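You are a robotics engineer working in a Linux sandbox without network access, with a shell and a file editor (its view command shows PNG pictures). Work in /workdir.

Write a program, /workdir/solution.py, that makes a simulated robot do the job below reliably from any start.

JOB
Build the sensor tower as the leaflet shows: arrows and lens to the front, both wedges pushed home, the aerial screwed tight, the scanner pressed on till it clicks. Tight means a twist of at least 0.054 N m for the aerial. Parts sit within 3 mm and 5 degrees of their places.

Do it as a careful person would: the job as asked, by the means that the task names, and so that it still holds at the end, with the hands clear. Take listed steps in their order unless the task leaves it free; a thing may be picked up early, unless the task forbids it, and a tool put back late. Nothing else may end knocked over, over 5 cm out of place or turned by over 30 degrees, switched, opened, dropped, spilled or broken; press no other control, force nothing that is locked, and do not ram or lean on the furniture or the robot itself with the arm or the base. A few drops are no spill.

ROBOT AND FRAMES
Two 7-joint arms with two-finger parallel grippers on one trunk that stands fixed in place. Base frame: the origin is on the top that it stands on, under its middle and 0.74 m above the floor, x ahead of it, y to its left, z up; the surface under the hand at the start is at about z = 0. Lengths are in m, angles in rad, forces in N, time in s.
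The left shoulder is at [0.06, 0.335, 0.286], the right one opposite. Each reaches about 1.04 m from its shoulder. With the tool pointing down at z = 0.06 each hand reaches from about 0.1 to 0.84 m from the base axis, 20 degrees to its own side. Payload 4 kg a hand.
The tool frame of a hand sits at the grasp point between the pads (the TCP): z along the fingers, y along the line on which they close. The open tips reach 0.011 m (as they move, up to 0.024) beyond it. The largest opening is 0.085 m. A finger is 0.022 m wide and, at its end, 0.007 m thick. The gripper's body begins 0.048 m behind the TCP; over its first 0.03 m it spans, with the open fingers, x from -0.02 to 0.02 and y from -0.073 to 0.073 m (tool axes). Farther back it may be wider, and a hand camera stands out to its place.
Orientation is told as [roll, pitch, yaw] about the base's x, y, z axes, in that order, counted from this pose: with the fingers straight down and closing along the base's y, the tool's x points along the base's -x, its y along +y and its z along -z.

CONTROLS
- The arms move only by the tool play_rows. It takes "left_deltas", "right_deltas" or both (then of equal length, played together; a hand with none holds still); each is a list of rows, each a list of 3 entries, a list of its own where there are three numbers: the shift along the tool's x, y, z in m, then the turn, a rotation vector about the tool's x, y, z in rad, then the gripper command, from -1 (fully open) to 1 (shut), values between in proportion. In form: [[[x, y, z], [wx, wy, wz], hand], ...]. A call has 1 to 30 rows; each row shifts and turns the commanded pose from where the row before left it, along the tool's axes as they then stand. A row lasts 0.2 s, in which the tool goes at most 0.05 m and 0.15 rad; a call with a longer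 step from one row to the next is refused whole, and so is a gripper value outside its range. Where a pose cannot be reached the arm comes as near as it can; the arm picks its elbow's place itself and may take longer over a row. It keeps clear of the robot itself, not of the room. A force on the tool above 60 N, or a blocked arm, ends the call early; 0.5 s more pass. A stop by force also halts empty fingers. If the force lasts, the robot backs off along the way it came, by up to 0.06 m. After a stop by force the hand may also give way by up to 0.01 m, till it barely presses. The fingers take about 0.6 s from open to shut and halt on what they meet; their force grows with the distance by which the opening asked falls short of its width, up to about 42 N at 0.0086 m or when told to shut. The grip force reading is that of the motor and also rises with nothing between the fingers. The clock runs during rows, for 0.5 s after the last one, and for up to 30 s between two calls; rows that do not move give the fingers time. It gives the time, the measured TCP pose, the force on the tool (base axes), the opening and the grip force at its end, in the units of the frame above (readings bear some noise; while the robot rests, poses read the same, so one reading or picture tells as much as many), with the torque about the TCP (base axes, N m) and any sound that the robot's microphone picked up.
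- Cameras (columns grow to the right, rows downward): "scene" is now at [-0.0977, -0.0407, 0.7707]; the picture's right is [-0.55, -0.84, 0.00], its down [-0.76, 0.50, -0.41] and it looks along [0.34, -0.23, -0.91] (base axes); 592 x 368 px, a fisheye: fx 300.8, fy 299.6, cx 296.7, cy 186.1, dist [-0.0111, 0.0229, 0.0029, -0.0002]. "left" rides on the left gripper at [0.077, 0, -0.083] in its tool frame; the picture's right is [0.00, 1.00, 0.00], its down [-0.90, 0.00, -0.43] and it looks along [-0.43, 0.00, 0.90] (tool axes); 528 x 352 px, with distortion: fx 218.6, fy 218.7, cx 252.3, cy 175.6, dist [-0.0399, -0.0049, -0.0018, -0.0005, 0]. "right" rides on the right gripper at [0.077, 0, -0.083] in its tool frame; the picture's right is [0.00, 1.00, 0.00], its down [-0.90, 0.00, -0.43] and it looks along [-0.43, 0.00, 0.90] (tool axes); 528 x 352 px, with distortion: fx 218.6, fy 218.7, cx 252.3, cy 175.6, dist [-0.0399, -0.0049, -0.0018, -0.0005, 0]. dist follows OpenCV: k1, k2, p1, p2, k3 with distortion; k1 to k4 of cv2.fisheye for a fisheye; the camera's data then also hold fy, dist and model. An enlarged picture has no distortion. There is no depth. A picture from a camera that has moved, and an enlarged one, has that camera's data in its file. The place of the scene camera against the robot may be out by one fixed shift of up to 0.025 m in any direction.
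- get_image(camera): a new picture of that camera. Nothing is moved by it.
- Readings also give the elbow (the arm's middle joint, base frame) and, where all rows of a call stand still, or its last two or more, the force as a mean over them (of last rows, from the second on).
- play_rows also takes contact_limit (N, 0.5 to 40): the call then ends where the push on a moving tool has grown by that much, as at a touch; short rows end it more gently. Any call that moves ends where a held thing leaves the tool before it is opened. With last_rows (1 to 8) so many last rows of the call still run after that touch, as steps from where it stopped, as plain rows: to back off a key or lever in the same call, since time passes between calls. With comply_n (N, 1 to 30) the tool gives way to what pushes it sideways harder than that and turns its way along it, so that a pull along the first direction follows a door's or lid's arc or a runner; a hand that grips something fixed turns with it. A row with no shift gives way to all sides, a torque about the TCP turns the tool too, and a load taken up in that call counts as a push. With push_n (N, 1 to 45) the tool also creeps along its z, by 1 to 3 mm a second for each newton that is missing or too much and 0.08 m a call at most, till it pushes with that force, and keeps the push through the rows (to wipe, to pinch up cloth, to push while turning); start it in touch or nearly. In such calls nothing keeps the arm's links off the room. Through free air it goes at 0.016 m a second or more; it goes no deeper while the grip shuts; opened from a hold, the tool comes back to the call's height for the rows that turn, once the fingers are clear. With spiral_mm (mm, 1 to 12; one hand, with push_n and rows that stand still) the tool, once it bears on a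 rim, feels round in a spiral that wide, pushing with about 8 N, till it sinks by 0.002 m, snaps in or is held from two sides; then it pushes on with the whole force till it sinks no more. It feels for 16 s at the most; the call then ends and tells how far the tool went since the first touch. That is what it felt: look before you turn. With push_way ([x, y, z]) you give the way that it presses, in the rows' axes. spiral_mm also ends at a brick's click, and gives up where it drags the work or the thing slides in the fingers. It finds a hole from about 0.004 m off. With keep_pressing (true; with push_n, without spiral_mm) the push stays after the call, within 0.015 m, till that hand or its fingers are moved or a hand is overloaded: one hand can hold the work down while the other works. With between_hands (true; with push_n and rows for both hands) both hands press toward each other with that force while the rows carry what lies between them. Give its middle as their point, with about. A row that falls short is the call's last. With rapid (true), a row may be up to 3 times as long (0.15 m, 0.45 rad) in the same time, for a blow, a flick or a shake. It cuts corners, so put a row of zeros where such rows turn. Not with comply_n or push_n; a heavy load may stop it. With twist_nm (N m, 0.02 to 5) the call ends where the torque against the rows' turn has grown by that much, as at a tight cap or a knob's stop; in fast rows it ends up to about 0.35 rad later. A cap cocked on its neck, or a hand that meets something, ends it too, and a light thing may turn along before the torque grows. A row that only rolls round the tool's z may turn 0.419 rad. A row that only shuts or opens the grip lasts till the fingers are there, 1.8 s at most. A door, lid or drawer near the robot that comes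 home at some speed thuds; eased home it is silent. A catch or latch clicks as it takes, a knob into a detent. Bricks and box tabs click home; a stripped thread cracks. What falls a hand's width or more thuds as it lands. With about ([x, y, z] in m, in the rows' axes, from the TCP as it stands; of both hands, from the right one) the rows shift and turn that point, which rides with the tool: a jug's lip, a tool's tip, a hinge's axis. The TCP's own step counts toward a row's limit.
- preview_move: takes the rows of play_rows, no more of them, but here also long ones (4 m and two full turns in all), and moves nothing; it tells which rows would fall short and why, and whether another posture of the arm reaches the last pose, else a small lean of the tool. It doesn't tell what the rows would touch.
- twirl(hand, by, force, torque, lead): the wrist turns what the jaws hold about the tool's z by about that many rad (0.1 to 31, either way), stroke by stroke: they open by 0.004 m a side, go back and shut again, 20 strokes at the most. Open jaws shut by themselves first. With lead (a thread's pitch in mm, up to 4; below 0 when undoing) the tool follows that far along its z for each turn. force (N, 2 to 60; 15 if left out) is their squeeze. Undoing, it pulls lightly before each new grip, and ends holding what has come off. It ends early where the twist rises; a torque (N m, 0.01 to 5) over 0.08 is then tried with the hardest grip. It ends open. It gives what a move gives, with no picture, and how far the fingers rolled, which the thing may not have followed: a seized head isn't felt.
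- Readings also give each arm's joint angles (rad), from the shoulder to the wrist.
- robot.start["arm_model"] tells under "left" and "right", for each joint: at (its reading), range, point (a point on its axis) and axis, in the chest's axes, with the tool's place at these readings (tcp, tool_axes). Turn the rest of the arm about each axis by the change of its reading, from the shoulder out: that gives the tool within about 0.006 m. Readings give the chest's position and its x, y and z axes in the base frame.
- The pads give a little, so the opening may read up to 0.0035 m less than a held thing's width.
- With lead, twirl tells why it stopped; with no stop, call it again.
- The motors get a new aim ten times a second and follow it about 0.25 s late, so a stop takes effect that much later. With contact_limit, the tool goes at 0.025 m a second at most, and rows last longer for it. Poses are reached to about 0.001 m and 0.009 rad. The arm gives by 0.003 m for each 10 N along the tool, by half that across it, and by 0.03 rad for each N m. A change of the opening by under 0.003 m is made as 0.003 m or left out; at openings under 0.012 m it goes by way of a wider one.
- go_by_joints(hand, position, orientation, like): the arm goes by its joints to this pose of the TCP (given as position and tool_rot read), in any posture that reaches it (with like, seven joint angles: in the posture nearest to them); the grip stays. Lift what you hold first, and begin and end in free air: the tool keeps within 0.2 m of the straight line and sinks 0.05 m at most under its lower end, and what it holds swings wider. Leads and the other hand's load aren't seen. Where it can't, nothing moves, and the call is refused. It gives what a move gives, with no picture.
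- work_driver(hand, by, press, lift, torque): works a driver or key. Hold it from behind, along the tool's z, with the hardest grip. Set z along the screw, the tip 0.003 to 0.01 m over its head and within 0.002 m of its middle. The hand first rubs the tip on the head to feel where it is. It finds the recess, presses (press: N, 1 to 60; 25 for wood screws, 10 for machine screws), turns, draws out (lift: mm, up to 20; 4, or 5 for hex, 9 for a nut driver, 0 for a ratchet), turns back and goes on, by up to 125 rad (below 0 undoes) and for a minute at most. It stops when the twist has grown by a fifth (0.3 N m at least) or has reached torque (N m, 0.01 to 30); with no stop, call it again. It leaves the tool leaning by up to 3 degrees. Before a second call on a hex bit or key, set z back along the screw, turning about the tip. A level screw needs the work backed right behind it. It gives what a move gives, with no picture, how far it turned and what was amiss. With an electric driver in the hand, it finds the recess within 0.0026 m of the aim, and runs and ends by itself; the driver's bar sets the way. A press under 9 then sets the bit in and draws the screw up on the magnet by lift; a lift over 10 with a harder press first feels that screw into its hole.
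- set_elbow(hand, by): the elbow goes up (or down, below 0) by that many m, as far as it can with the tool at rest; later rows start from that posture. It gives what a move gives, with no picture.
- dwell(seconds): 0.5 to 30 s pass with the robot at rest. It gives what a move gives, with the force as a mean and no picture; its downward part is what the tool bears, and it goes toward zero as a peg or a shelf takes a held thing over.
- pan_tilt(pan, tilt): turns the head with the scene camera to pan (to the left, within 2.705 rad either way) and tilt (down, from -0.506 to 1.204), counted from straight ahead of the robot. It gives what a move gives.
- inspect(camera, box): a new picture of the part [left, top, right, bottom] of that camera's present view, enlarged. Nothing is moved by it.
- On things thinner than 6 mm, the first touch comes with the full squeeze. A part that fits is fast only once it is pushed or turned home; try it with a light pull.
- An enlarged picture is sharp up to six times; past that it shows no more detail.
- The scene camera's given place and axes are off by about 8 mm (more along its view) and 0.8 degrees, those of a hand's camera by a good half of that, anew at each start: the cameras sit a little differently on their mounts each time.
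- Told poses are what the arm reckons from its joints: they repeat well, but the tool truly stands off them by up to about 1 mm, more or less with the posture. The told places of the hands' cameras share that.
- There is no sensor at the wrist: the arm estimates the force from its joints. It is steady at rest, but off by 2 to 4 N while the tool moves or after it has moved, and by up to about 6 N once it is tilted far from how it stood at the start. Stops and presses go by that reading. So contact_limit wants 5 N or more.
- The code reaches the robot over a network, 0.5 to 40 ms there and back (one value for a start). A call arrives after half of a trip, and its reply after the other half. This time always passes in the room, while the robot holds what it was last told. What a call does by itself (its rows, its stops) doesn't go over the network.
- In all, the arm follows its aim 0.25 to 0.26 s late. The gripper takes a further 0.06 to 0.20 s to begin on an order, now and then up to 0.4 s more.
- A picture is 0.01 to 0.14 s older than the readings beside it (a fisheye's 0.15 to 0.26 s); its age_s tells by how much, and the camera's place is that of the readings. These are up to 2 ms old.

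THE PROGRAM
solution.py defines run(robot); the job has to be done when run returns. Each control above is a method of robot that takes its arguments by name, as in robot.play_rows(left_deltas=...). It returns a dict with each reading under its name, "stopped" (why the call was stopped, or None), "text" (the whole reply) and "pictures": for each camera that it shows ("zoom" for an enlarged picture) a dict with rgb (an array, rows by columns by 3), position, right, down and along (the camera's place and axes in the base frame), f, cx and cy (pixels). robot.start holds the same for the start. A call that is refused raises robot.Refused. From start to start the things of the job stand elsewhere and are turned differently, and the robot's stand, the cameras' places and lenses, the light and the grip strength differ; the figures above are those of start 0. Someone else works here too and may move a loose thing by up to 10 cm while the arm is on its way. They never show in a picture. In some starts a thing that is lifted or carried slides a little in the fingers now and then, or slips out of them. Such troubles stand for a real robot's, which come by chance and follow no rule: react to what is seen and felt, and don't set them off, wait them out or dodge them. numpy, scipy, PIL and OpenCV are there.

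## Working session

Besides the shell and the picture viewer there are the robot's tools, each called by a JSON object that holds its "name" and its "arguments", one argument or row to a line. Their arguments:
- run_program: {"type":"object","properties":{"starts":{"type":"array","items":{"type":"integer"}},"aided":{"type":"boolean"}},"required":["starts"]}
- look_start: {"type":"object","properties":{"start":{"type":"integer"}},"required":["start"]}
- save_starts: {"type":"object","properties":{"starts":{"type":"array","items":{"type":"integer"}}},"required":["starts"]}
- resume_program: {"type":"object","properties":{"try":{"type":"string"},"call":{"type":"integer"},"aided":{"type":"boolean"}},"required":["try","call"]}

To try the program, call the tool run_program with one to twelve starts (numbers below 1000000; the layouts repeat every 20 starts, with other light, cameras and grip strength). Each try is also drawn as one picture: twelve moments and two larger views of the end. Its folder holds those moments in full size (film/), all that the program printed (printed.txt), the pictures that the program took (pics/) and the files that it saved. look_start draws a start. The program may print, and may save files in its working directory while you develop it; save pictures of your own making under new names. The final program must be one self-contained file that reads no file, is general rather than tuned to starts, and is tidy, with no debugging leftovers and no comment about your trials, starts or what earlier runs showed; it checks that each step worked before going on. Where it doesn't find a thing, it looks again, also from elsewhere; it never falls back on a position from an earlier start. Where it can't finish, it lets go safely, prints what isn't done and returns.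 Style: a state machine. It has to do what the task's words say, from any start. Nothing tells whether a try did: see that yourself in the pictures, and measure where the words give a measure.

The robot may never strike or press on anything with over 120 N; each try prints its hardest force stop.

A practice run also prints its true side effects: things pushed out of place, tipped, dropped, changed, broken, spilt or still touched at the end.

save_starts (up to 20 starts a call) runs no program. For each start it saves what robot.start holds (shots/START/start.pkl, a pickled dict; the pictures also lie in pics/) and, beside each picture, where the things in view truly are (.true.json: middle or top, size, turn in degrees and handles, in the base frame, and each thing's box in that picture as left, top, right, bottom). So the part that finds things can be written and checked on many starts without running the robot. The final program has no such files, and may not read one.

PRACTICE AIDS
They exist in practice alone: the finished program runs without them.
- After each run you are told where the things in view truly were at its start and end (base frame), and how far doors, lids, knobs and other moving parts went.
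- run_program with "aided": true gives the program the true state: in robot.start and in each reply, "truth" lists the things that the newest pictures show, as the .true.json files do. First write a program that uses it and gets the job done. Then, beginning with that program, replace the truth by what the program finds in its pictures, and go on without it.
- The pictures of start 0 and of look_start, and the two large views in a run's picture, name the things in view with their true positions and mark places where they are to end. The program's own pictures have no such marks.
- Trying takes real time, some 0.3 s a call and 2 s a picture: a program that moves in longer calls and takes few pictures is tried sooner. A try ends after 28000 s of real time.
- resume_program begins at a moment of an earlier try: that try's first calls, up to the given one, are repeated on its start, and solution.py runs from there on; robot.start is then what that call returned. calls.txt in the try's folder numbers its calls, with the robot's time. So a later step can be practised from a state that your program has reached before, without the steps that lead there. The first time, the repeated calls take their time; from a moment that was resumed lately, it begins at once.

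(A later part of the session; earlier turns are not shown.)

```bash
cd /workdir && cat dev/e_world.py
```

```text
# ---------------------------------------------------------------- the workplace and the planning

# The table top with the walls behind it and to its left, in the table's frame.
ROOM = Shape(block(-900, 500, -900, 700, -200, -1), block(400, 600, -900, 700, 0, 1500),
             block(-900, 600, 600, 800, 0, 1500))
HOVER = 0.07  # how far back from a grip the hand stands to look
LIFT = 0.055  # how far a part is lifted before it is carried
PICK_SPARE, TIGHT_SPARE, DROP_SPARE = 0.016, 0.006, 0.008  # how much wider than the part the fingers open
MARGIN = 0.016  # the room that the arm keeps on its way
Stop = collections.namedtuple("Stop", "T q swivel postures")  # postures: q, and those on the ways in and out
Hold = collections.namedtuple("Hold", "arm grip pick cost")
Goal = collections.namedtuple("Goal", "T near over turn cost")  # turn: against the seat; None on the table
Plan = collections.namedtuple("Plan", "arm grip pick place goal")


class Trouble(Exception):
    """Something didn't go as planned."""


class Part:
    """A part of the kit. T is where it lies while it is loose; `spot` where it sits on the base once built in."""

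    def __init__(self, name, kind, seat, mates, berth):
        self.name, self.kind, self.shape = name, KINDS[kind], KINDS[kind].shape
        self.seat, self.mates, self.berth = seat, mates, berth
        self.T, self.spot, self.done = None, None, False
        self.leads = []  # where it is to be looked for: pairs of a place and a reach
        self.doubts = collections.Counter()  # how often each pair of an arm and a grip has failed on it

    def lose(self, T):
        """Forgets where the part is; it was last at T."""
        self.T, self.spot, self.berth, self.done = None, None, None, False
        self.leads = [(np.minimum(apply(T, self.shape.middle), (1, 1, 0.06)), 0.1)]


def balls_of(poses, local):
    """Balls carried along by each of these poses."""
    return np.vstack([np.c_[apply(T, local[:, :3]), local[:, 3]] for T in poses])


def clearance(balls, items):
    """The least distance, up to 0.03, between the balls and the items."""
    least = 0.03
    for shape, T in items:
        local, margin = apply(inv(T), balls[:, :3]), balls[:, 3:] + max(least, 0)
        near = np.all((local > shape.box[0] - margin) & (local < shape.box[1] + margin), axis=1)
        if near.any():
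            least = min(least, shape.distance(local[near], balls[near, 3]).min())
    return least


def effort(stop):
    """What a Stop costs for the hand's lean and the arm's posture."""
    lean = lean_of(stop.T @ DOWN)
    return (1.5 * lean + 0.25 * (lean > 0.1) + 3 * max(0, lean - 0.8) + abs(stop.swivel)
            + 4 * max(0, abs(stop.q[0]) - 1.9) + 2 * max(0, 0.9 - stop.q[3]) + 2 * (stop.q[5] < 0))


def cheapest(edges, revise, tries):
    """The cheapest path from node 0 to node 1, or None. The costs of the edges are only first guesses:
    `revise` tells what an edge costs besides, and is asked for those alone that matter."""
    pairs, revised = np.array([(0, 0), (1, 1), *edges]), set()
    costs = np.full((pairs.max() + 1,) * 2, math.inf)
    costs[tuple(pairs[2:].T)] = np.array(list(edges.values())) + 1e-6
    for _ in range(tries):
        totals, before = dijkstra(costs, indices=0, return_predecessors=True)
        if np.isinf(totals[1]):
            return None
        path = [1]
        while path[0]:
            path.insert(0, int(before[path[0]]))
        unknown = [edge for edge in zip(path, path[1:]) if edge not in revised]
        if not unknown:
            return path
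        for edge in unknown:
            revised.add(edge)
            costs[edge] += revise(*edge)
            if np.isinf(costs[edge]):
                edges[edge] = math.inf
                break
    return None


class World:
    """What is known of the things on the table, and the moves that keep clear of them."""

    def __init__(self, arms):
        self.arms = arms
        self.table = self.leaflet = self.holder = self.base = None
        self.parts = [Part(*step) for step in STEPS]

    def tower(self, names=None, skip=None):
        """The base and what is built in, in the base's frame."""
        named = [("base", BASE, HERE)] + [(p.name, p.shape, p.spot) for p in self.parts
                                          if p.spot is not None and p is not skip]
        return [(shape, T) for name, shape, T in named if names is None or name in names]

    def stock(self):
        """What still stands in the holder, and the holder, in the holder's frame."""
        return [(HOLDER, HERE)] + [(p.shape, p.berth) for p in self.parts if p.berth is not None]

    def set_holder(self, T):
        self.holder = levelled(T)
        for part in self.parts:
            if part.berth is not None:
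                part.T = self.holder @ part.berth

    def around(self, skip=None):
        """All things on the table but the tower and the part to skip."""
        things = [(COLUMN, HERE), (LEAFLET, self.leaflet), (HOLDER, self.holder)]
        things += [(p.shape, p.T) for p in self.parts if p is not skip and p.spot is None]
        return [(shape, T) for shape, T in things if T is not None]

    def things(self, skip=None):
        return self.around(skip) + (placed(self.tower(skip=skip), self.base) if self.base is not None else [])

    def on_table(self, spots):
        return np.all(np.abs(spots - self.table[:2, 3]) < (0.4, 0.6), axis=1)

    def hand_room(self, poses, gaps, skip=None, load=(), extra=()):
        """The clearance of a hand with its load at these poses."""
        local = np.vstack([fingers(round(gap / MM)).wire for gap in gaps] + [apply(T, s.wire) for s, T in load])
        balls = balls_of(poses, np.vstack([bare(local), HAND_BALLS]))
        return clearance(balls, [(ROOM, self.table), (STANDS, HERE), *self.things(skip), *extra])

    def arm_room(self, arm, q, parked=True):
        """The clearance of an arm in these postures from the room and from the other arm."""
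        def body(chain, q):
            return np.vstack([chain.links(q), balls_of(chain.forward(q)[0], HAND_BALLS)])

        other = self.arms[arm is self.arms[0]]
        mine, theirs = body(arm.chain, q), body(other.chain, (other.PARKED if parked else other.q)[None])
        between = np.linalg.norm(mine[:, None, :3] - theirs[:, :3], axis=2) - mine[:, 3:] - theirs[:, 3]
        fixed = [(ROOM, self.table), (COLUMN, HERE), (LEAFLET, self.leaflet)]
        return min(between.min() - 0.02, clearance(arm.chain.links(q), fixed), clearance(mine, fixed[:1]) + 0.01)

    def stops(self, arm, chains):
        """For each chain of poses, a Stop at its first pose if the arm reaches all of them alike, else None."""
        chains = np.array(chains)
        found = [None] * len(chains)
        for swivel in arm.SWIVELS:
            todo = [k for k, stop in enumerate(found) if stop is None]
            if todo:
                q, ok = arm.chain.inverse(chains[todo].reshape(-1, 4, 4), swivel)
                q, ok = q.reshape(len(todo), -1, 7), ok.reshape(len(todo), -1)
                for k, postures, reached in zip(todo, q, ok):
                    if reached.all() and np.ptp(postures, axis=0).max() < 1.2:
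                        found[k] = Stop(chains[k, 0], postures[0], swivel, postures)
        return found

    def posture(self, arm, T, swivel=0.0):
        for each in (swivel, *arm.SWIVELS):
            q, ok = arm.chain.inverse([T], each)
            if ok[0]:
                return q[0]
        return None

    def vantages(self, arm, target, distance, count):
        """Postures, as unlike as can be, in which the hand's camera faces the target from about this far."""
        for far in (distance, distance + 0.07, distance + 0.14):
            tools = [turn(z=yaw * DEG) @ DOWN for yaw in range(0, 360, 15)]
            tools = [shift(*target - apply(T @ arm.lens, (0, 0, far))) @ T for T in tools]
            found = [stop.q for stop in self.stops(arm, [[T] for T in tools]) if stop and abs(stop.q[6]) < 2.2
                     and min(self.hand_room([stop.T], [FULL_GAP]), self.arm_room(arm, stop.q[None])) > 0.02]
            if len(found) > count:
                found.sort(key=lambda q: q[6])
                return [found[k] for k in np.linspace(0, len(found) - 1, count).astype(int)]
        return []

    def seat(self, part, S, base):
        """The part's goal in the tower, with its poses just before it goes in and above the whole tower."""
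        T = base @ part.seat @ S
        way = T[:3, :3] @ part.kind.way
        near = shift(*-way * (part.kind.entries[0] + 5 * MM) + UP * (abs(way[2]) < 0.5) * MM) @ T
        top = max(apply(P, shape.corners)[:, 2].max() for shape, P in self.tower(skip=part) if shape is not AERIAL)
        return Goal(T, near, shift(z=max(0.0, top + 0.018 - near[2, 3])) @ near, S, 0.0)

    def free_spots(self, part, count=6):
        """Places on the table, handy for both arms, where the part can be put down."""
        spots = np.mgrid[0.1:0.55:0.03, -0.5:0.52:0.03].reshape(2, -1).T
        spots = spots[np.all(np.abs(spots - self.table[:2, 3]) < (0.3, 0.5), axis=1)]
        balls = np.c_[spots, np.full(len(spots), 0.02), np.full(len(spots), part.shape.radius)]
        room = np.min([shape.distance(apply(inv(T), balls[:, :3]), balls[:, 3])
                       for shape, T in [(STANDS, HERE), *self.things(part)]], axis=0)
        reach = np.array([np.linalg.norm(spots - arm.chain.points[1, :2], axis=1) for arm in self.arms])
        costs = np.abs(reach - 0.42).min(0) + 2 * np.maximum(reach.max(0) - 0.62, 0) - 6 * np.minimum(room, 0.09)
        chosen = []
        for k in np.argsort(costs):
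            if room[k] > 0.005 and all(np.linalg.norm(spots[k] - spot) > 0.08 for spot, _ in chosen):
                chosen.append((spots[k], 2 * costs[k]))
        return chosen[:count]

    def opening(self, part, T, width):
        """How wide the fingers open for a pick at T, and the room that they have. In a tight place they open less."""
        poses = [*line(T, T @ shift(z=-HOVER), 0.012), *line(T, shift(z=LIFT) @ T, 0.014)[1:]]
        for spare, most in ((PICK_SPARE, math.inf), (TIGHT_SPARE, 0.002)):
            gap = min(width + spare, FULL_GAP)
            room = min(most, self.hand_room(poses, [width, gap], part))
            if room > 0.002:
                break
        return gap, room

    def risk(self, part, arm, grip, stop, goal=None):
        """What the lack of room costs at a Stop, for building in at this goal or else for picking and putting down."""
        back = stop.T @ shift(z=-HOVER)
        if goal is None:
            hand = self.opening(part, stop.T, grip.width)[1] - 0.5 * MM
        else:
            poses = [*line(stop.T, back, 0.012), *line(stop.T, goal.near @ grip.T)]
            hand = self.hand_room(poses, [grip.width, min(grip.width + DROP_SPARE, FULL_GAP)], part) - 0.3 * MM
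        links = self.arm_room(arm, stop.postures) if hand > 0 else 0
        return 80 * (max(0, 0.008 - hand) + max(0, 0.02 - links)) if links > 0 else math.inf

    def picks(self, part, lies, arm, grips):
        """The pairs of a grip and a Stop with which this arm reaches the part where it lies."""
        starts = part.kind.turns if part.kind.round else [HERE]
        tools = [(grip, lies @ S @ grip.T) for grip in grips for S in starts]
        tools = [(grip, T) for grip, T in tools if not steep(T)]
        stops = self.stops(arm, [(T, T @ shift(z=-HOVER), shift(z=LIFT) @ T) for _, T in tools])
        return [(grip, stop) for (grip, _), stop in zip(tools, stops) if stop]

    def places(self, arm, grips, goals):
        """For each grip, the pairs of a goal and a Stop with which this arm reaches it."""
        tools = [(grip, goal) for grip in grips for goal in goals if not steep(goal.T @ grip.T)]
        stops = self.stops(arm, [(goal.T @ grip.T, goal.over @ grip.T, goal.T @ grip.T @ shift(z=-HOVER))
                                 for grip, goal in tools])
        found = collections.defaultdict(list)
        for (grip, goal), stop in zip(tools, stops):
            if stop:
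                found[grip].append((goal, stop))
        return found

    def seats(self, part):
        return [self.seat(part, S, self.base) for S in part.kind.turns]

    def entry(self, part, T):
        """The goal that a part at T is lined up with and how far it is from that; else None and infinity."""
        goal = min(self.seats(part), key=lambda goal: apart(goal.T, T)[1])
        by = offset(goal.T, T)
        short = -by[:3] @ part.kind.way
        if np.linalg.norm(by[:3] + short * part.kind.way) > 0.004 or np.linalg.norm(by[3:]) > 10 * DEG:
            return None, math.inf
        return goal, abs(short)

    def in_place(self, part, T, within):
        """Whether a part at T sits this near to its place."""
        goal = self.entry(part, T)[0]
        if goal is None:
            return False
        distance, angle = apart(goal.T, T)
        return distance < within and (lean_of(T) if part.kind.round else angle) < 4.5 * DEG

    def landings(self, part):
        """Goals on the table, in all the ways that the part can be laid down."""
        found = [(flat(*spot, 0, yaw * DEG) @ T, cost) for spot, cost in self.free_spots(part)
                 for yaw in range(0, 360, 30) for T in part.kind.rests]
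        return [Goal(T, shift(z=0.01) @ T, shift(z=LIFT) @ T, None, cost) for T, cost in found]

    def holds(self, part, grips, active):
        """The ways to get hold of a loose part with these grips."""
        return [Hold(arm, grip, stop, grip.cost + 0.5 * part.doubts[arm, grip] + 0.3 * (arm is not active)
                     + effort(stop) + 0.05 * np.abs(stop.q - arm.q).max())
                for arm in self.arms for grip, stop in self.picks(part, part.T, arm, grips)]

    def direct(self, part, holds):
        """The best Plan that leads from one of these holds straight to the part's seat, or None."""
        def risk(plan, stop, goal):
            if id(stop) not in risks:
                risks[id(stop)] = self.risk(part, plan.arm, plan.grip, stop, goal)
            return risks[id(stop)]

        risks, queue, seats = {}, [], self.seats(part)
        places = {arm: self.places(arm, {hold.grip for hold in holds if hold.arm is arm}, seats) for arm in self.arms}
        for arm, grip, pick, cost in holds:
            for goal, place in places[arm][grip]:
                total = (cost + effort(place) + 0.15 * np.abs(place.q - pick.q).max()
                         + 0.2 * abs(place.q[6]) * (part.shape is AERIAL))
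                queue.append((total, len(queue), False, Plan(arm, grip, pick, place, goal)))
        heapq.heapify(queue)
        while queue and queue[0][0] < math.inf:
            cost, number, checked, plan = heapq.heappop(queue)
            if checked:
                return plan
            cost += risk(plan, plan.place, plan.goal) + (0 if part.T is None else risk(plan, plan.pick, None))
            heapq.heappush(queue, (cost, number, True, plan))
        return None

    def staged(self, part, holds):
        """The first Plan of the best chain of put-downs that leads from one of these holds to the part's seat."""
        def link(a, b, cost, *stop):
            edges[numbers[a], numbers[b]] = cost
            steps[numbers[a], numbers[b]] = stop

        def revise(a, b):
            return self.risk(part, *steps[a, b][:4]) if steps[a, b] else 0

        if part.T is not None and all(self.risk(part, *hold[:3]) == math.inf for hold in holds):
            return None
        kind, landings, seats = part.kind, self.landings(part), self.seats(part)
        numbers, edges, steps = collections.defaultdict(itertools.count(2).__next__, start=0, end=1), {}, {}
        places = {arm: self.places(arm, kind.all_grips, landings) for arm in self.arms}
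        for k, (arm, grip, pick, cost) in enumerate(holds):
            link("start", ("first", k), cost, *(() if part.T is None else (arm, grip, pick)))
            for goal, stop in places[arm][grip]:
                link(("first", k), id(goal), 2 + goal.cost + effort(stop), arm, grip, stop, None, goal)
        for arm in self.arms:
            for grip, reached in places[arm].items():
                cost = grip.cost + 0.5 * part.doubts[arm, grip]
                for goal, stop in reached:
                    link(id(goal), (arm, grip), cost + effort(stop), arm, grip, stop)
                    link((arm, grip), id(goal), 2 + goal.cost + effort(stop), arm, grip, stop)
            for grip, reached in self.places(arm, kind.grips, seats).items():
                for goal, stop in reached:
                    link((arm, grip), id(goal), effort(stop), arm, grip, stop, goal)
                    link(id(goal), "end", 0)
        path = cheapest(edges, revise, 600)
        if path is None:
            return None
        arm, grip, place, _, goal = steps[path[1], path[2]]
        return Plan(arm, grip, steps[0, path[1]][2] if steps[0, path[1]] else None, place, goal)

    def slides(self, part):
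        """The shifts along the table that are free for a part, with their costs. Loose parts may give way."""
        points, others, spot = apply(part.T, part.shape.wire), self.things(part), self.free_spots(part)[0][0]
        fixed = [(shape, T) for shape, T in others if not any(T is p.T and p.berth is None for p in self.parts)]
        least = np.clip(clearance(bare(points), fixed) - 0.002, -0.005, -0.002)
        for yaw in range(0, 360, 4):
            bumped = False
            for by in np.arange(0.01, 0.3, 0.01)[:, None] * turn(z=yaw * DEG)[:3, 0]:
                there = points + by
                if clearance(bare(there), fixed) < least or not self.on_table((there + 0.1 * by)[:, :2]).all():
                    break
                room, length = clearance(bare(there), others), np.linalg.norm(by)
                bumped |= room < least
                if length > 0.025:
                    yield np.linalg.norm(there[:, :2].mean(0) - spot) + 2 * length - 50 * room + 0.3 * bumped, by

    def shove(self, part):
        """An arm, a Stop and a last pose for a push with the shut fingers that frees a hemmed-in part, or None."""
        points, middle = apply(part.T, part.shape.wire), apply(part.T, part.shape.middle)
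        chance, pushes = np.random.default_rng(0), []
        for cost, by in self.slides(part):
            way, side = unit(by), np.cross(UP, unit(by))
            for aside, x, y, roll in chance.normal(0, (0.15, 0.25, 0.25, 9), (12, 4)):
                tip = middle + aside * np.ptp(points @ side) * side - (((middle - points) @ way).max() + 0.02) * way
                tip[2] = points[:, 2].min() + 0.003 + 0.012 * math.hypot(x, y)
                start = pose(tip, (x, y, 0)) @ turn(z=roll) @ DOWN @ shift(z=-protrusion(0))
                pushes.append((cost + 3 * abs(aside) + math.hypot(x, y), start, shift(*by + 0.01 * way) @ start))
        for _, start, end in sorted(pushes, key=lambda push: push[0]):
            chain = [start, start @ shift(z=-HOVER), end, end @ shift(z=-HOVER)]
            if (self.hand_room(line(*chain[:2]), [0]) > MM
                    and self.hand_room(line(start, end) + line(*chain[2:]), [0], part) > MM):
                for arm in self.arms:
                    stop = self.stops(arm, [chain])[0]
                    if stop and self.arm_room(arm, stop.postures) > 0.005:
                        return arm, stop, end
        return None

    def route(self, arm, goal, gap, part=None, load=()):
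        """Postures that lead from the arm's own to `goal` in straight lines of the joints, or None."""
        def room(q):
            return min(self.hand_room(arm.chain.forward(q)[0], [gap], part, load),
                       self.arm_room(arm, q, parked=False) + 0.01)

        def sweep(a, b):
            return np.abs(b - a) @ (0.7, 0.7, 0.4, 0.6, 0.3, 0.35, 0.12)

        def revise(a, b):
            """A leg has to keep the full margin, except next to an end that has less."""
            q = np.linspace(nodes[a], nodes[b], 2 + int(sweep(nodes[a], nodes[b]) / 0.02))
            slope = 2 * MM * np.arange(-1, len(q) - 1)
            need = np.minimum(MARGIN, np.minimum(rooms[a] + slope, rooms[b] + slope[::-1]))
            return 0 if all(room(q[need == each]) > each for each in np.unique(need)[::-1]) else math.inf

        def raised(q):
            T = arm.chain.forward(q[None])[0][0]
            above, ok = arm.chain.inverse([shift(z=z) @ T for z in (0.03, 0.07, 0.12, 0.2)], q[2])
            high = [q - (0, up, 0, 0, 0, 0, 0) for up in (0.25, 0.6)] + [np.r_[q[0], 0, 0, 1.6, 0, 1.5, q[6]]]
            return [p for p in above[ok] if np.abs(p - q).max() < 1.2] + high

        nodes, chance = [arm.q, goal], np.random.default_rng(0)
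        rooms, edges = [room(q[None]) for q in nodes], {}
        more = raised(arm.q) + raised(goal) + [(arm.q + goal) / 2 + (0, up, 0, bend, 0, -up - bend, 0) for up, bend
                                               in ((-0.15, 0), (-0.35, 0), (-0.35, 0.4), (-0.35, -0.4), (-0.7, 0))]
        for _ in range(4):
            for q in more:
                if np.all((q > arm.chain.limits[0] + 0.05) & (q < arm.chain.limits[1] - 0.05)):
                    free = room(q[None])
                    if free > min(MARGIN, max(min(rooms[:2]), 0.004)):
                        nodes.append(q)
                        rooms.append(free)
            for a, b in itertools.permutations(range(len(nodes)), 2):
                edges.setdefault((a, b), 0.15 + sweep(nodes[a], nodes[b]) + 20 * max(0, MARGIN - rooms[b]))
            path = cheapest(edges, revise, 150)
            if path:
                return [nodes[k] for k in path[1:]]
            more = [q + chance.normal(0, spread, 7)
                    for q in (arm.q, goal, arm.PARKED) for spread in (0.1, 0.3, 0.5) * 4]
        return None
```

```bash
cd /workdir && cat dev/d_arm.py; cat dev/dbg.py; cat off.py nv.py tv.py
```

```text
# ---------------------------------------------------------------- the robot

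FOOT = Shape(Prism("grey", disc(53), 0, 45))
COLUMN = Shape(*FOOT.prisms, block(-70, 72, -23, 23, 45, 112),
               Prism("grey", [(12, 110), (-40, 110), (-200, 720), (-150, 720)], -23, 23, "y"))
STANDS = Shape(*(prism for y in (-330, 330)  # with the margin that the robot keeps from itself
                 for prism in (Prism("grey", disc(60, 60, y), 0, 230), block(0, 120, y - 75, y + 75, 230, 345))))


def hand_at(T, gap):
    return [(fingers(round(gap / MM)), T), (PALM, T)]


class Chain:
    """The kinematics of one arm, for many postures at once."""

    UPPER, FORE, WRIST = 0.4208, 0.3143, 0.3095
    MARGINS = np.array([0.1, 0.1, 0.1, 0.04, 0.1, 0.08, 0.2])

    def __init__(self, model, chest):
        self.zero, self.limits = np.array(model["at"]), np.array(model["range"]).T
        self.points, self.axes = apply(chest, model["point"]), unit(np.array(model["axis"]) @ chest[:3, :3].T)
        self.tool = chest @ frame(model["tcp"], Rotation.from_matrix(np.array(model["tool_axes"]).T).as_matrix())

    def forward(self, q):
        """The tool's poses, and a point on each joint's axis with that axis."""
        R, t = np.tile(np.eye(3), (len(q), 1, 1)), np.zeros((len(q), 3))
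        points, axes = [], []
        for point, axis, angle in zip(self.points, self.axes, (q - self.zero).T):
            points.append(R @ point + t)
            axes.append(R @ axis)
            R = R @ Rotation.from_rotvec(angle[:, None] * axis).as_matrix()
            t = points[-1] - R @ point
        T = np.tile(HERE, (len(q), 1, 1))
        T[:, :3, :3], T[:, :3, 3] = R, t
        return T @ self.tool, np.stack(points, 1), np.stack(axes, 1)

    def inverse(self, goals, swivel=0.0):
        """Elbow-up postures for these poses with the upper arm rolled by `swivel`, and which are reached."""
        goals = np.array(goals)
        wrist = goals[:, :3, 3] - self.WRIST * goals[:, :3, 2] - self.points[1]
        span = np.clip(np.linalg.norm(wrist, axis=1), 0.15, 0.73)
        q = np.zeros((len(goals), 7))
        q[:, 0] = np.arctan2(wrist[:, 1], wrist[:, 0]) * self.axes[0, 2]
        q[:, 1] = (np.arctan2(np.hypot(wrist[:, 0], wrist[:, 1]), wrist[:, 2])
                   - np.arccos((self.UPPER ** 2 + span ** 2 - self.FORE ** 2) / (2 * self.UPPER * span)))
        q[:, 2] = swivel
        q[:, 3] = np.arccos((span ** 2 - self.UPPER ** 2 - self.FORE ** 2) / (2 * self.UPPER * self.FORE))
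        q[:, 5] = math.pi - q[:, 1] - q[:, 3]
        T, _, axes = self.forward(q)
        q[:, 6] = np.arctan2((np.cross(T[:, :3, 0], goals[:, :3, 0]) * axes[:, 6]).sum(1),
                             (T[:, :3, 0] * goals[:, :3, 0]).sum(1))
        free = [0, 1, 3, 4, 5, 6]
        for _ in range(14):
            T, points, axes = self.forward(q)
            twist = Rotation.from_matrix(goals[:, :3, :3] @ T[:, :3, :3].transpose(0, 2, 1)).as_rotvec()
            error = np.c_[goals[:, :3, 3] - T[:, :3, 3], 0.3 * twist]
            if np.abs(error).max() < 1e-4:
                break
            J = np.concatenate([np.cross(axes, T[:, None, :3, 3] - points), 0.3 * axes], axis=2)[:, free]
            step = np.linalg.solve(J @ J.transpose(0, 2, 1) + 1e-5 * np.eye(6), J @ error[..., None])[..., 0]
            q[:, free] += step * np.minimum(1, 0.5 / (np.abs(step).max(1, keepdims=True) + 1e-9))
        q = wrap(q)
        inside = np.all((q > self.limits[0] + self.MARGINS) & (q < self.limits[1] - self.MARGINS), axis=1)
        return q, inside & (np.abs(error).max(1) < 1e-3)

    def links(self, q):
        """Balls round the upper arm and the forearm."""
        points = self.forward(q)[1]
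        centres = np.vstack([np.linspace(points[:, a], points[:, b], 8)[2 if a == 1 else 1:].reshape(-1, 3)
                             for a, b in ((1, 3), (3, 5))])
        return np.c_[centres, np.full(len(centres), 0.06)]


class Arm:
    """One arm with its gripper and camera. `aim` is the pose that it was last told to take."""

    SWIVELS = (0.0, 0.5, -0.5)
    PARKED = np.array([0.0, -0.45, 0.0, 1.65, 0.0, 0.65, 0.0])

    def __init__(self, link, name):
        self.link, self.name = link, name
        start = link.robot.start
        self.chain = Chain(start["arm_model"][name], frame(start["chest position"], np.array(start["chest axes"]).T))
        self.aim, self.lens, self.mount = self.T, inv(self.T) @ View(start["pictures"][name]).told, HERE
        self.grip = 1 - 2 * min(self.gap / FULL_GAP, 1)

    def reading(self, key):
        return np.array(self.link.reply[f"{self.name}_{key}"])

    @property
    def T(self):
        axes = Rotation.from_euler("xyz", self.reading("tool_rot")).as_matrix()
        return frame(self.reading("position"), axes) @ DOWN

    @property
    def q(self):
        return self.reading("joint angles")

    @property
    def gap(self):
        return float(self.reading("finger_gap"))

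    def play(self, poses, **options):
        """Plays a row to each of these poses; true if they all ran."""
        for first in range(0, len(poses), 30):
            path = [self.aim, *poses[first:first + 30]]
            rows = [[*offset(A, B).reshape(2, 3).tolist(), self.grip] for A, B in zip(path, path[1:])]
            reply = self.link.call("play_rows", **{self.name + "_deltas": rows}, **options)
            self.aim = self.T if "push_n" in options else path[-1]
            if reply["stopped"]:
                passed = [T for A, B in zip(path, path[1:]) for T in line(A, B, 0.3 * MM)]
                self.aim = min(passed, key=lambda T: np.linalg.norm((T - self.T)[:3, 3]))
                if apart(self.aim, self.T)[0] > 0.002:
                    self.aim = self.T
                return False
            note("      error", O6(self.aim, self.T))  #DBG
        return True

    def glide(self, *legs, **options):
        """Goes in straight lines; each leg is a pose and the step to take towards it in a row."""
        poses = [self.aim]
        for goal, step in legs:
            poses += line(poses[-1], goal, step)[1:]
        return self.play(poses[1:], **options)

    def stand(self, rows, **options):
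        return self.play([self.aim] * rows, **options)

    def set_gap(self, gap):
        self.grip = float(1 - 2 * min(gap / FULL_GAP, 1))
        self.stand(1)

    def swing(self, q):
        """Goes by the joints to this posture; true if it got there."""
        goal = self.chain.forward(q[None])[0][0]
        angles = Rotation.from_matrix((goal @ DOWN)[:3, :3]).as_euler("xyz")
        reply = self.link.call("go_by_joints", hand=self.name, position=goal[:3, 3].tolist(),
                               orientation=angles.tolist(), like=q.tolist())
        self.aim = self.T if reply["stopped"] else goal
        return not reply["stopped"]

    def look(self, points=None):
        """A picture from the hand, enlarged on these points, and the tool's pose in it."""
        view = self.link.enlarge(self.name, self.T @ self.lens @ self.mount, self.mount, points)
        view.tool = view.told @ inv(self.lens)
        view.robot = [*hand_at(view.tool, self.gap), (STANDS, HERE)]
        return view


class Link:
    """The calls to the robot, with its last readings, and whether a click has been heard."""

    def __init__(self, robot):
        self.robot, self.reply, self.clicked = robot, robot.start, False
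        self.lenses = {name: (p["f"], np.array([p["cx"], p["cy"]]), np.array(p["rgb"].shape[1::-1]))
                       for name, p in robot.start["pictures"].items()}

    def call(self, control, **arguments):
        self.reply = getattr(self.robot, control)(**arguments)
        self.clicked |= any(word in str(self.reply.get("heard")) for word in ("snap", "click"))
        trace_call(self, control, arguments)  #DBG
        return self.reply

    def enlarge(self, camera, T, mount, points):
        """An undistorted picture round these points from the camera at T; with none, of all that it sees."""
        f, centre, size = self.lenses[camera]
        middle, half = size / 2, size / 2
        if points is not None:
            local = apply(inv(T), points)
            uv = local[:, :2] / np.maximum(local[:, 2:], 0.02)
            if camera == "scene":
                radius = np.linalg.norm(uv, axis=1, keepdims=True) + 1e-9
                uv *= np.arctan(radius) / radius
            uv = np.clip(centre + f * uv, 0, size)
            middle = (uv.max(0) + uv.min(0)) / 2
            shape = np.ones(2) if camera == "scene" else size / size[1]
            half = np.minimum(shape * max(28, (np.ptp(uv, axis=0) / shape).max() / 2 + 6), size / 2)
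            middle = np.clip(middle, half, size - half)
        box = np.r_[middle - half, middle + half].round().astype(int).tolist()
        reply = self.robot.inspect(camera=camera, box=box)
        view = View(reply["pictures"]["zoom"], mount)
        trace_view(self, camera, view, reply)  #DBG
        return view
def draw(view, items, hiders=(), scale=2, gain=1.5):
    im = np.uint8(np.clip(255 * (view.rgb[..., ::-1] / 255) ** (1 / gain), 0, 255))
    im = cv2.resize(im, None, fx=scale, fy=scale, interpolation=cv2.INTER_CUBIC)
    if items:
        point,_,_,rim = view.edges(items, hiders, 5)
        for (u, v), r in zip(view.project(point), rim):
            cv2.circle(im, (int(((u + .5) * scale - .5) * 16), int(((v + .5) * scale - .5) * 16)), 14, (0, 255, 0) if r else (0, 0, 255), -1, cv2.LINE_AA, 4)
    return im
def tile(ims,cols,fx=1,out='m.png'):
    h=max(i.shape[0] for i in ims); w=max(i.shape[1] for i in ims)
    ims=[cv2.copyMakeBorder(i,0,h-i.shape[0],0,w-i.shape[1],0) for i in ims]; ims+=[ims[0]*0]*(-len(ims)%cols)
    cv2.imwrite(out,cv2.resize(np.vstack([np.hstack(ims[i:i+cols]) for i in range(0,len(ims),cols)]),None,fx=fx,fy=fx,interpolation=cv2.INTER_AREA))
def P6(T): return np.round(np.r_[T[:3,3]*1e3,Rotation.from_matrix(T[:3,:3]).as_euler('xyz',degrees=True)],1)
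def O6(A,B):
    o=offset(A,B); return np.round(np.r_[o[:3]*1e3,o[3:]/DEG],2)
np.set_printoptions(suppress=True,precision=2,linewidth=170)
import pickle, os, time
_LOG = []; _HELD = []; _VIEWS = []; _FITS = []; _STATES = []; _CALLS = [0]
_NAMES = {id(v): k for k, v in list(globals().items()) if isinstance(v, Shape)}
_NAMES.update({id(v): 'MARKS[%s]' % _NAMES[id(k)] for k, v in MARKS.items()})
_fingers = fingers
def fingers(gap_mm):
    s = _fingers(gap_mm); _NAMES[id(s)] = 'fingers(%d)' % gap_mm; return s
def name_of(shape): return _NAMES.get(id(shape), '?')
def note(*a):
    line = ' '.join(str(x) for x in a).replace('np.float64', '').replace('np.float32', '')
    if _LOG is not None and os.environ.get('OFFLINE'): print(line)
    else: open('notes.txt', 'a').write(line + '\n')
def trace_call(link, control, args):
    _CALLS[0] += 1; r = link.reply
    h = args.get('hand') or ('left' if 'left_deltas' in args else 'right')
    rows = args.get(h + '_deltas')
    extra = {k: v for k, v in args.items() if k not in ('hand', 'position', 'orientation', 'like') and 'deltas' not in k}
    known = ('t:', 'left_', 'right_', 'chest', 'head pan', 'truth', 'left joints', 'right joints')
    other = [l[:110] for l in r['text'].split('\n') if not l.startswith(known)]
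    keys = [(k, r[k]) for k in r if not k.startswith(('left_', 'right_', 'chest', 'head pan', 'truth', 'text', 'pictures', 'stopped', 'left joints', 'right joints')) and k != 't']
    note(f"      #{_CALLS[0]} t={r['t']} {control} {h} {len(rows) if rows else ''} {extra or ''} p={np.round(np.array(r[h+'_position'])*1e3,1)} F={r[h+'_ft_force']} gap={r[h+'_finger_gap']} gf={r[h+'_grip_force']}", other or '', keys or '', list(r.get('pictures', {})) or '')
def trace_view(link, camera, view, reply):
    _CALLS[0] += 1; view.number = _CALLS[0]
    _VIEWS.append(dict(n=view.number, camera=camera, told=view.told, T=view.T, f=view.f, centre=view.centre, rgb=np.uint8(view.rgb), truth=reply.get("truth"), read={k: v for k, v in link.reply.items() if k not in ('pictures', 'text', 'arm_model')}))
    note(f"      #{_CALLS[0]} view {camera} f={view.f:.0f}")
_fit = fit
def fit(views, items, start, slack, reach, hiders=()):
    found = _fit(views, items, start, slack, reach, hiders)
    nm = lambda its: [(name_of(s), T) for s, T in its]
    if len(views) == 1 and len(_FITS) < 6000: _FITS.append(dict(n=getattr(views[0], 'number', 0), items=nm(items), start=start, slack=slack, reach=reach, hiders=nm([*hiders, *views[0].robot]), T=found.T, support=found.support))
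    return found
_HUNTS = []
def trace_heap(found): note('   heap', np.round(sorted([s for s, _ in found])[::-1][:40:4], 2))
_hunt = Sight.hunt
def _traced_hunt(self, views, part, centre, reach):
    global _FITS
    nm = lambda its: [(name_of(s), T) for s, T in its]
    keep, _FITS = _FITS, []
    score, T = _hunt(self, views, part, centre, reach); _FITS = keep
    _HUNTS.append(dict(views=[v.number for v in views], robot=[nm(v.robot) for v in views], name=part.name, centre=centre, reach=reach, things=nm(self.world.things(part)), base=self.world.base, T=T))
    truth = [v for v in _VIEWS if v['n'] == views[0].number and v['truth']]
    if truth: note('   found', T is not None and np.round(apply(T, part.shape.middle) * 1e3), T is not None and round(lean_of(T) / DEG), 'truth', [(t['centre'], t['tilt']) for t in truth[0]['truth'] if part.name.split()[-1] in t['name'] and 'holder' not in t['name']])
    return score, T
Sight.hunt = _traced_hunt
DROPS = {}
def _induce(job, where):
    """test aid: lets the part fall at a chance moment"""
    plan = getattr(job, '_drops', None)
    if plan is None:
        rng = job._rng = np.random.default_rng(int(abs(job.world.base[0, 3]) * 1e4) + DROPS.get('seed', 0))
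        plan = job._drops = {p.name: rng.choice(DROPS.get('where', ['lift', 'carry', 'carry', 'lower', 'lower'])) for p in job.world.parts if rng.random() < DROPS.get(p.name.split()[-1], DROPS.get('p', 0))}
        note('drop plan', plan)
    if plan.get(job.part.name) != where: return
    del plan[job.part.name]; rng, arm = job._rng, job.arm
    if where == 'lift': job.ease((shift(z=rng.uniform(0.015, 0.05)) @ arm.aim, 0.004), limit=15)
    if where == 'carry':
        load = [(job.part.shape, job.hold)]
        path = [arm.q] + job.world.route(arm, job.world.posture(arm, job.goal.over @ inv(job.hold), job.plan.place.swivel), arm.gap, job.part, load)
        L = np.array([np.abs(b - a)[:4].max() for a, b in zip(path, path[1:])]); k = rng.choice(len(L), p=L / L.sum())
        for q in path[1:k + 1] + [path[k] + (path[k + 1] - path[k]) * rng.uniform(0.1, 1)]: job.swing(arm, q)
    if where == 'lower':
        job.measure(); P = line(job.goal.over, job.goal.near, 0.001); job.ease((P[rng.integers(len(P))] @ inv(job.hold), 0.005))
    arm.set_gap(job.plan.grip.width + 0.012); arm.stand(3); arm.set_gap(0)
    raise Trouble(f'INDUCED drop of the {job.part.name} in {where}')
def _mislead(job, where):
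    """test aid: acts as if the base or the holder had been moved"""
    w, rng = job.world, job._rng
    def free(T, shape, others):
        return clearance(bare(apply(T, shape.wire)), [o for o in others if o[0] is not TABLE]) > 0.005
    if where == 'carry' and job.goal.turn is not None and job.part.name in DROPS.get('base', ()) and not getattr(job.part, '_m', 0):
        job.part._m = 1
        for _ in range(200):
            a = rng.uniform(0, 6.3); d = rng.uniform(0.02, 0.1)
            T = shift(d * math.cos(a), d * math.sin(a)) @ w.base @ turn(z=rng.normal(0, 0.1))
            if free(T, BASE, w.around(job.part)) and w.posture(job.arm, T @ inv(w.base) @ job.goal.over @ inv(job.hold)) is not None:
                note('!! MISLED base', O6(w.base, T)); w.base = T; job.goal = w.seat(job.part, job.goal.turn, T); break
def _wrap(name):
    plain = getattr(Job, name)
    def state(self):
        if DROPS: _induce(self, name); _mislead(self, name)
        return plain(self)
    state.__name__ = name; setattr(Job, name, state)
for _n in ('lift', 'carry', 'lower'): _wrap(_n)
def _snapshot(job):
    w = job.world
    return dict(calls=_CALLS[0], world={k: getattr(w, k) for k in ('table', 'leaflet', 'holder', 'base')},
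                parts=[{k: v for k, v in vars(p).items() if k not in ('kind', 'shape', 'seat', 'mates', 'doubts')} for p in w.parts],
                arms=[dict(aim=a.aim, mount=a.mount, grip=a.grip, lens=a.lens) for a in job.arms], arm=job.arm and job.arm.name,
                sight=dict(head=job.sight.head, mount=job.sight.mount))
def trace_state(job, state):
    note(f"== {state.__name__} {job.part and job.part.name} call {_CALLS[0]} t={job.link.reply['t']}")
    if state.__name__ == 'choose': _STATES.append(_snapshot(job))
def resumed(job):
    if not RESUME: return None
    s = [s for s in pickle.load(open(f'/workdir/runs/{RESUME[0]}/dbg.pkl', 'rb'))['states'] if s['calls'] == RESUME[1]][-1]
    vars(job.world).update(s['world']); vars(job.sight).update(s['sight']); _CALLS[0] = s['calls']
    for p, d in zip(job.world.parts, s['parts']): vars(p).update(d)
    for a, d in zip(job.arms, s['arms']): vars(a).update(d)
    job.arm = {a.name: a for a in job.arms}.get(s['arm'])
    return job.choose
def trace_held(view, arm, part, hold, touch, hiders):
    _HELD.append(dict(n=view.number, name=part.name, tool=view.tool, gap=arm.gap, hold=hold, touch=touch, hiders=[(name_of(s), T) for s, T in hiders + view.robot]))
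def trace_trouble(job, trouble):
    if not isinstance(trouble, Trouble):
        import traceback; note(traceback.format_exc())
    try:
        t = job.link.robot.start.get('truth') is not None and job.link.robot.get_image(camera='scene')['truth']
        if t:
            _CALLS[0] += 1
            for x in (t['things'] if isinstance(t, dict) else t):
                if job.part is None or job.part.name.split()[-1] in x['name'] or 'base' in x['name']: note('      truth', x['name'], x['centre'], x['yaw'], x['tilt'], x['foot_top_z'])
    except Exception as e: note('truth failed', e)
RESUME = None
_run = run
def run(robot):
    first = dict(robot.start)
    if RESUME:
        first = pickle.load(open(f'/workdir/runs/{RESUME[0]}/dbg.pkl', 'rb'))['start']
        for k in ('arm_model', 'pictures'): robot.start[k] = first[k]
    t = time.process_time()
    try: _run(robot)
    finally:
        pickle.dump(dict(views=_VIEWS, fits=_FITS, states=_STATES, held=_HELD, hunts=_HUNTS, start=first), open('dbg.pkl', 'wb'))
        print('calls', _CALLS[0], 'cpu %.0f' % (time.process_time() - t))
# offline helper: rebuild a Job at a `choose` snapshot
exec(open('/workdir/show.py').read().split("if __name__")[0])
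class FakeRobot:
    class Refused(Exception): pass
def job_at(D, calls, read=None):
    r=FakeRobot(); r.start=D['start']; job=Job(r)
    s=[s for s in D['states'] if s['calls']==calls][-1]
    vars(job.world).update(s['world']); vars(job.sight).update(s['sight'])
    for p,d in zip(job.world.parts,s['parts']): vars(p).update(d)
    for a,d in zip(job.arms,s['arms']): vars(a).update(d)
    job.arm={a.name:a for a in job.arms}.get(s['arm'])
    v=[v for v in D['views'] if v['n']<=(read or calls)][-1]; job.link.reply=v['read']
    return job
# usage: nv.py RUN from to [all]  compact notes between call numbers
import sys,re,glob
run,a,b=sys.argv[1],int(sys.argv[2]),int(sys.argv[3]); full=len(sys.argv)>4
n=0; out=[]
for l in open(glob.glob(f'/workdir/runs/{run}*/notes.txt')[0]):
    m=re.search(r'#(\d+) ',l) or re.search(r'call (\d+)',l)
    if m: n=int(m.group(1))
    if not a<=n<=b: continue
    s=l.strip()
    if s.startswith(('error','still','guess','turned','heap','truth tower')) and not (full and sys.argv[4]=='all'): continue
    if s.startswith('#') and not full: continue
    s=re.sub(r'\s+',' ',s).replace('array','').replace("'push_way'",'pw').replace('play_rows','rows').replace('go_by_joints','go').replace("{'contact_limit': ",'cl')
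    s=re.sub(r'pw: \[[^\]]*\]','',s); s=re.sub(r' t=[\d.]+','',s)
    out.append(s[:170])
txt=''
for s in out: txt+=('\n' if s.startswith(('==','!!')) or full else ' | ')+s
print(txt)
import sys,pickle,glob
D=pickle.load(open(glob.glob(f'runs/{sys.argv[1]}*/dbg.pkl')[0],'rb')); last={}
for v in D['views']:
    if int(sys.argv[2])<=v['n']<=int(sys.argv[3]) and v['truth']:
        for t in v['truth']:
            if any(w in t['name'] for w in sys.argv[4:]):
                key=t['name']; c=(t['centre'],t['yaw'],t['tilt'])
                if c not in last.setdefault(key,[]): last[key].append(c); print(v['n'],key,*c)
```

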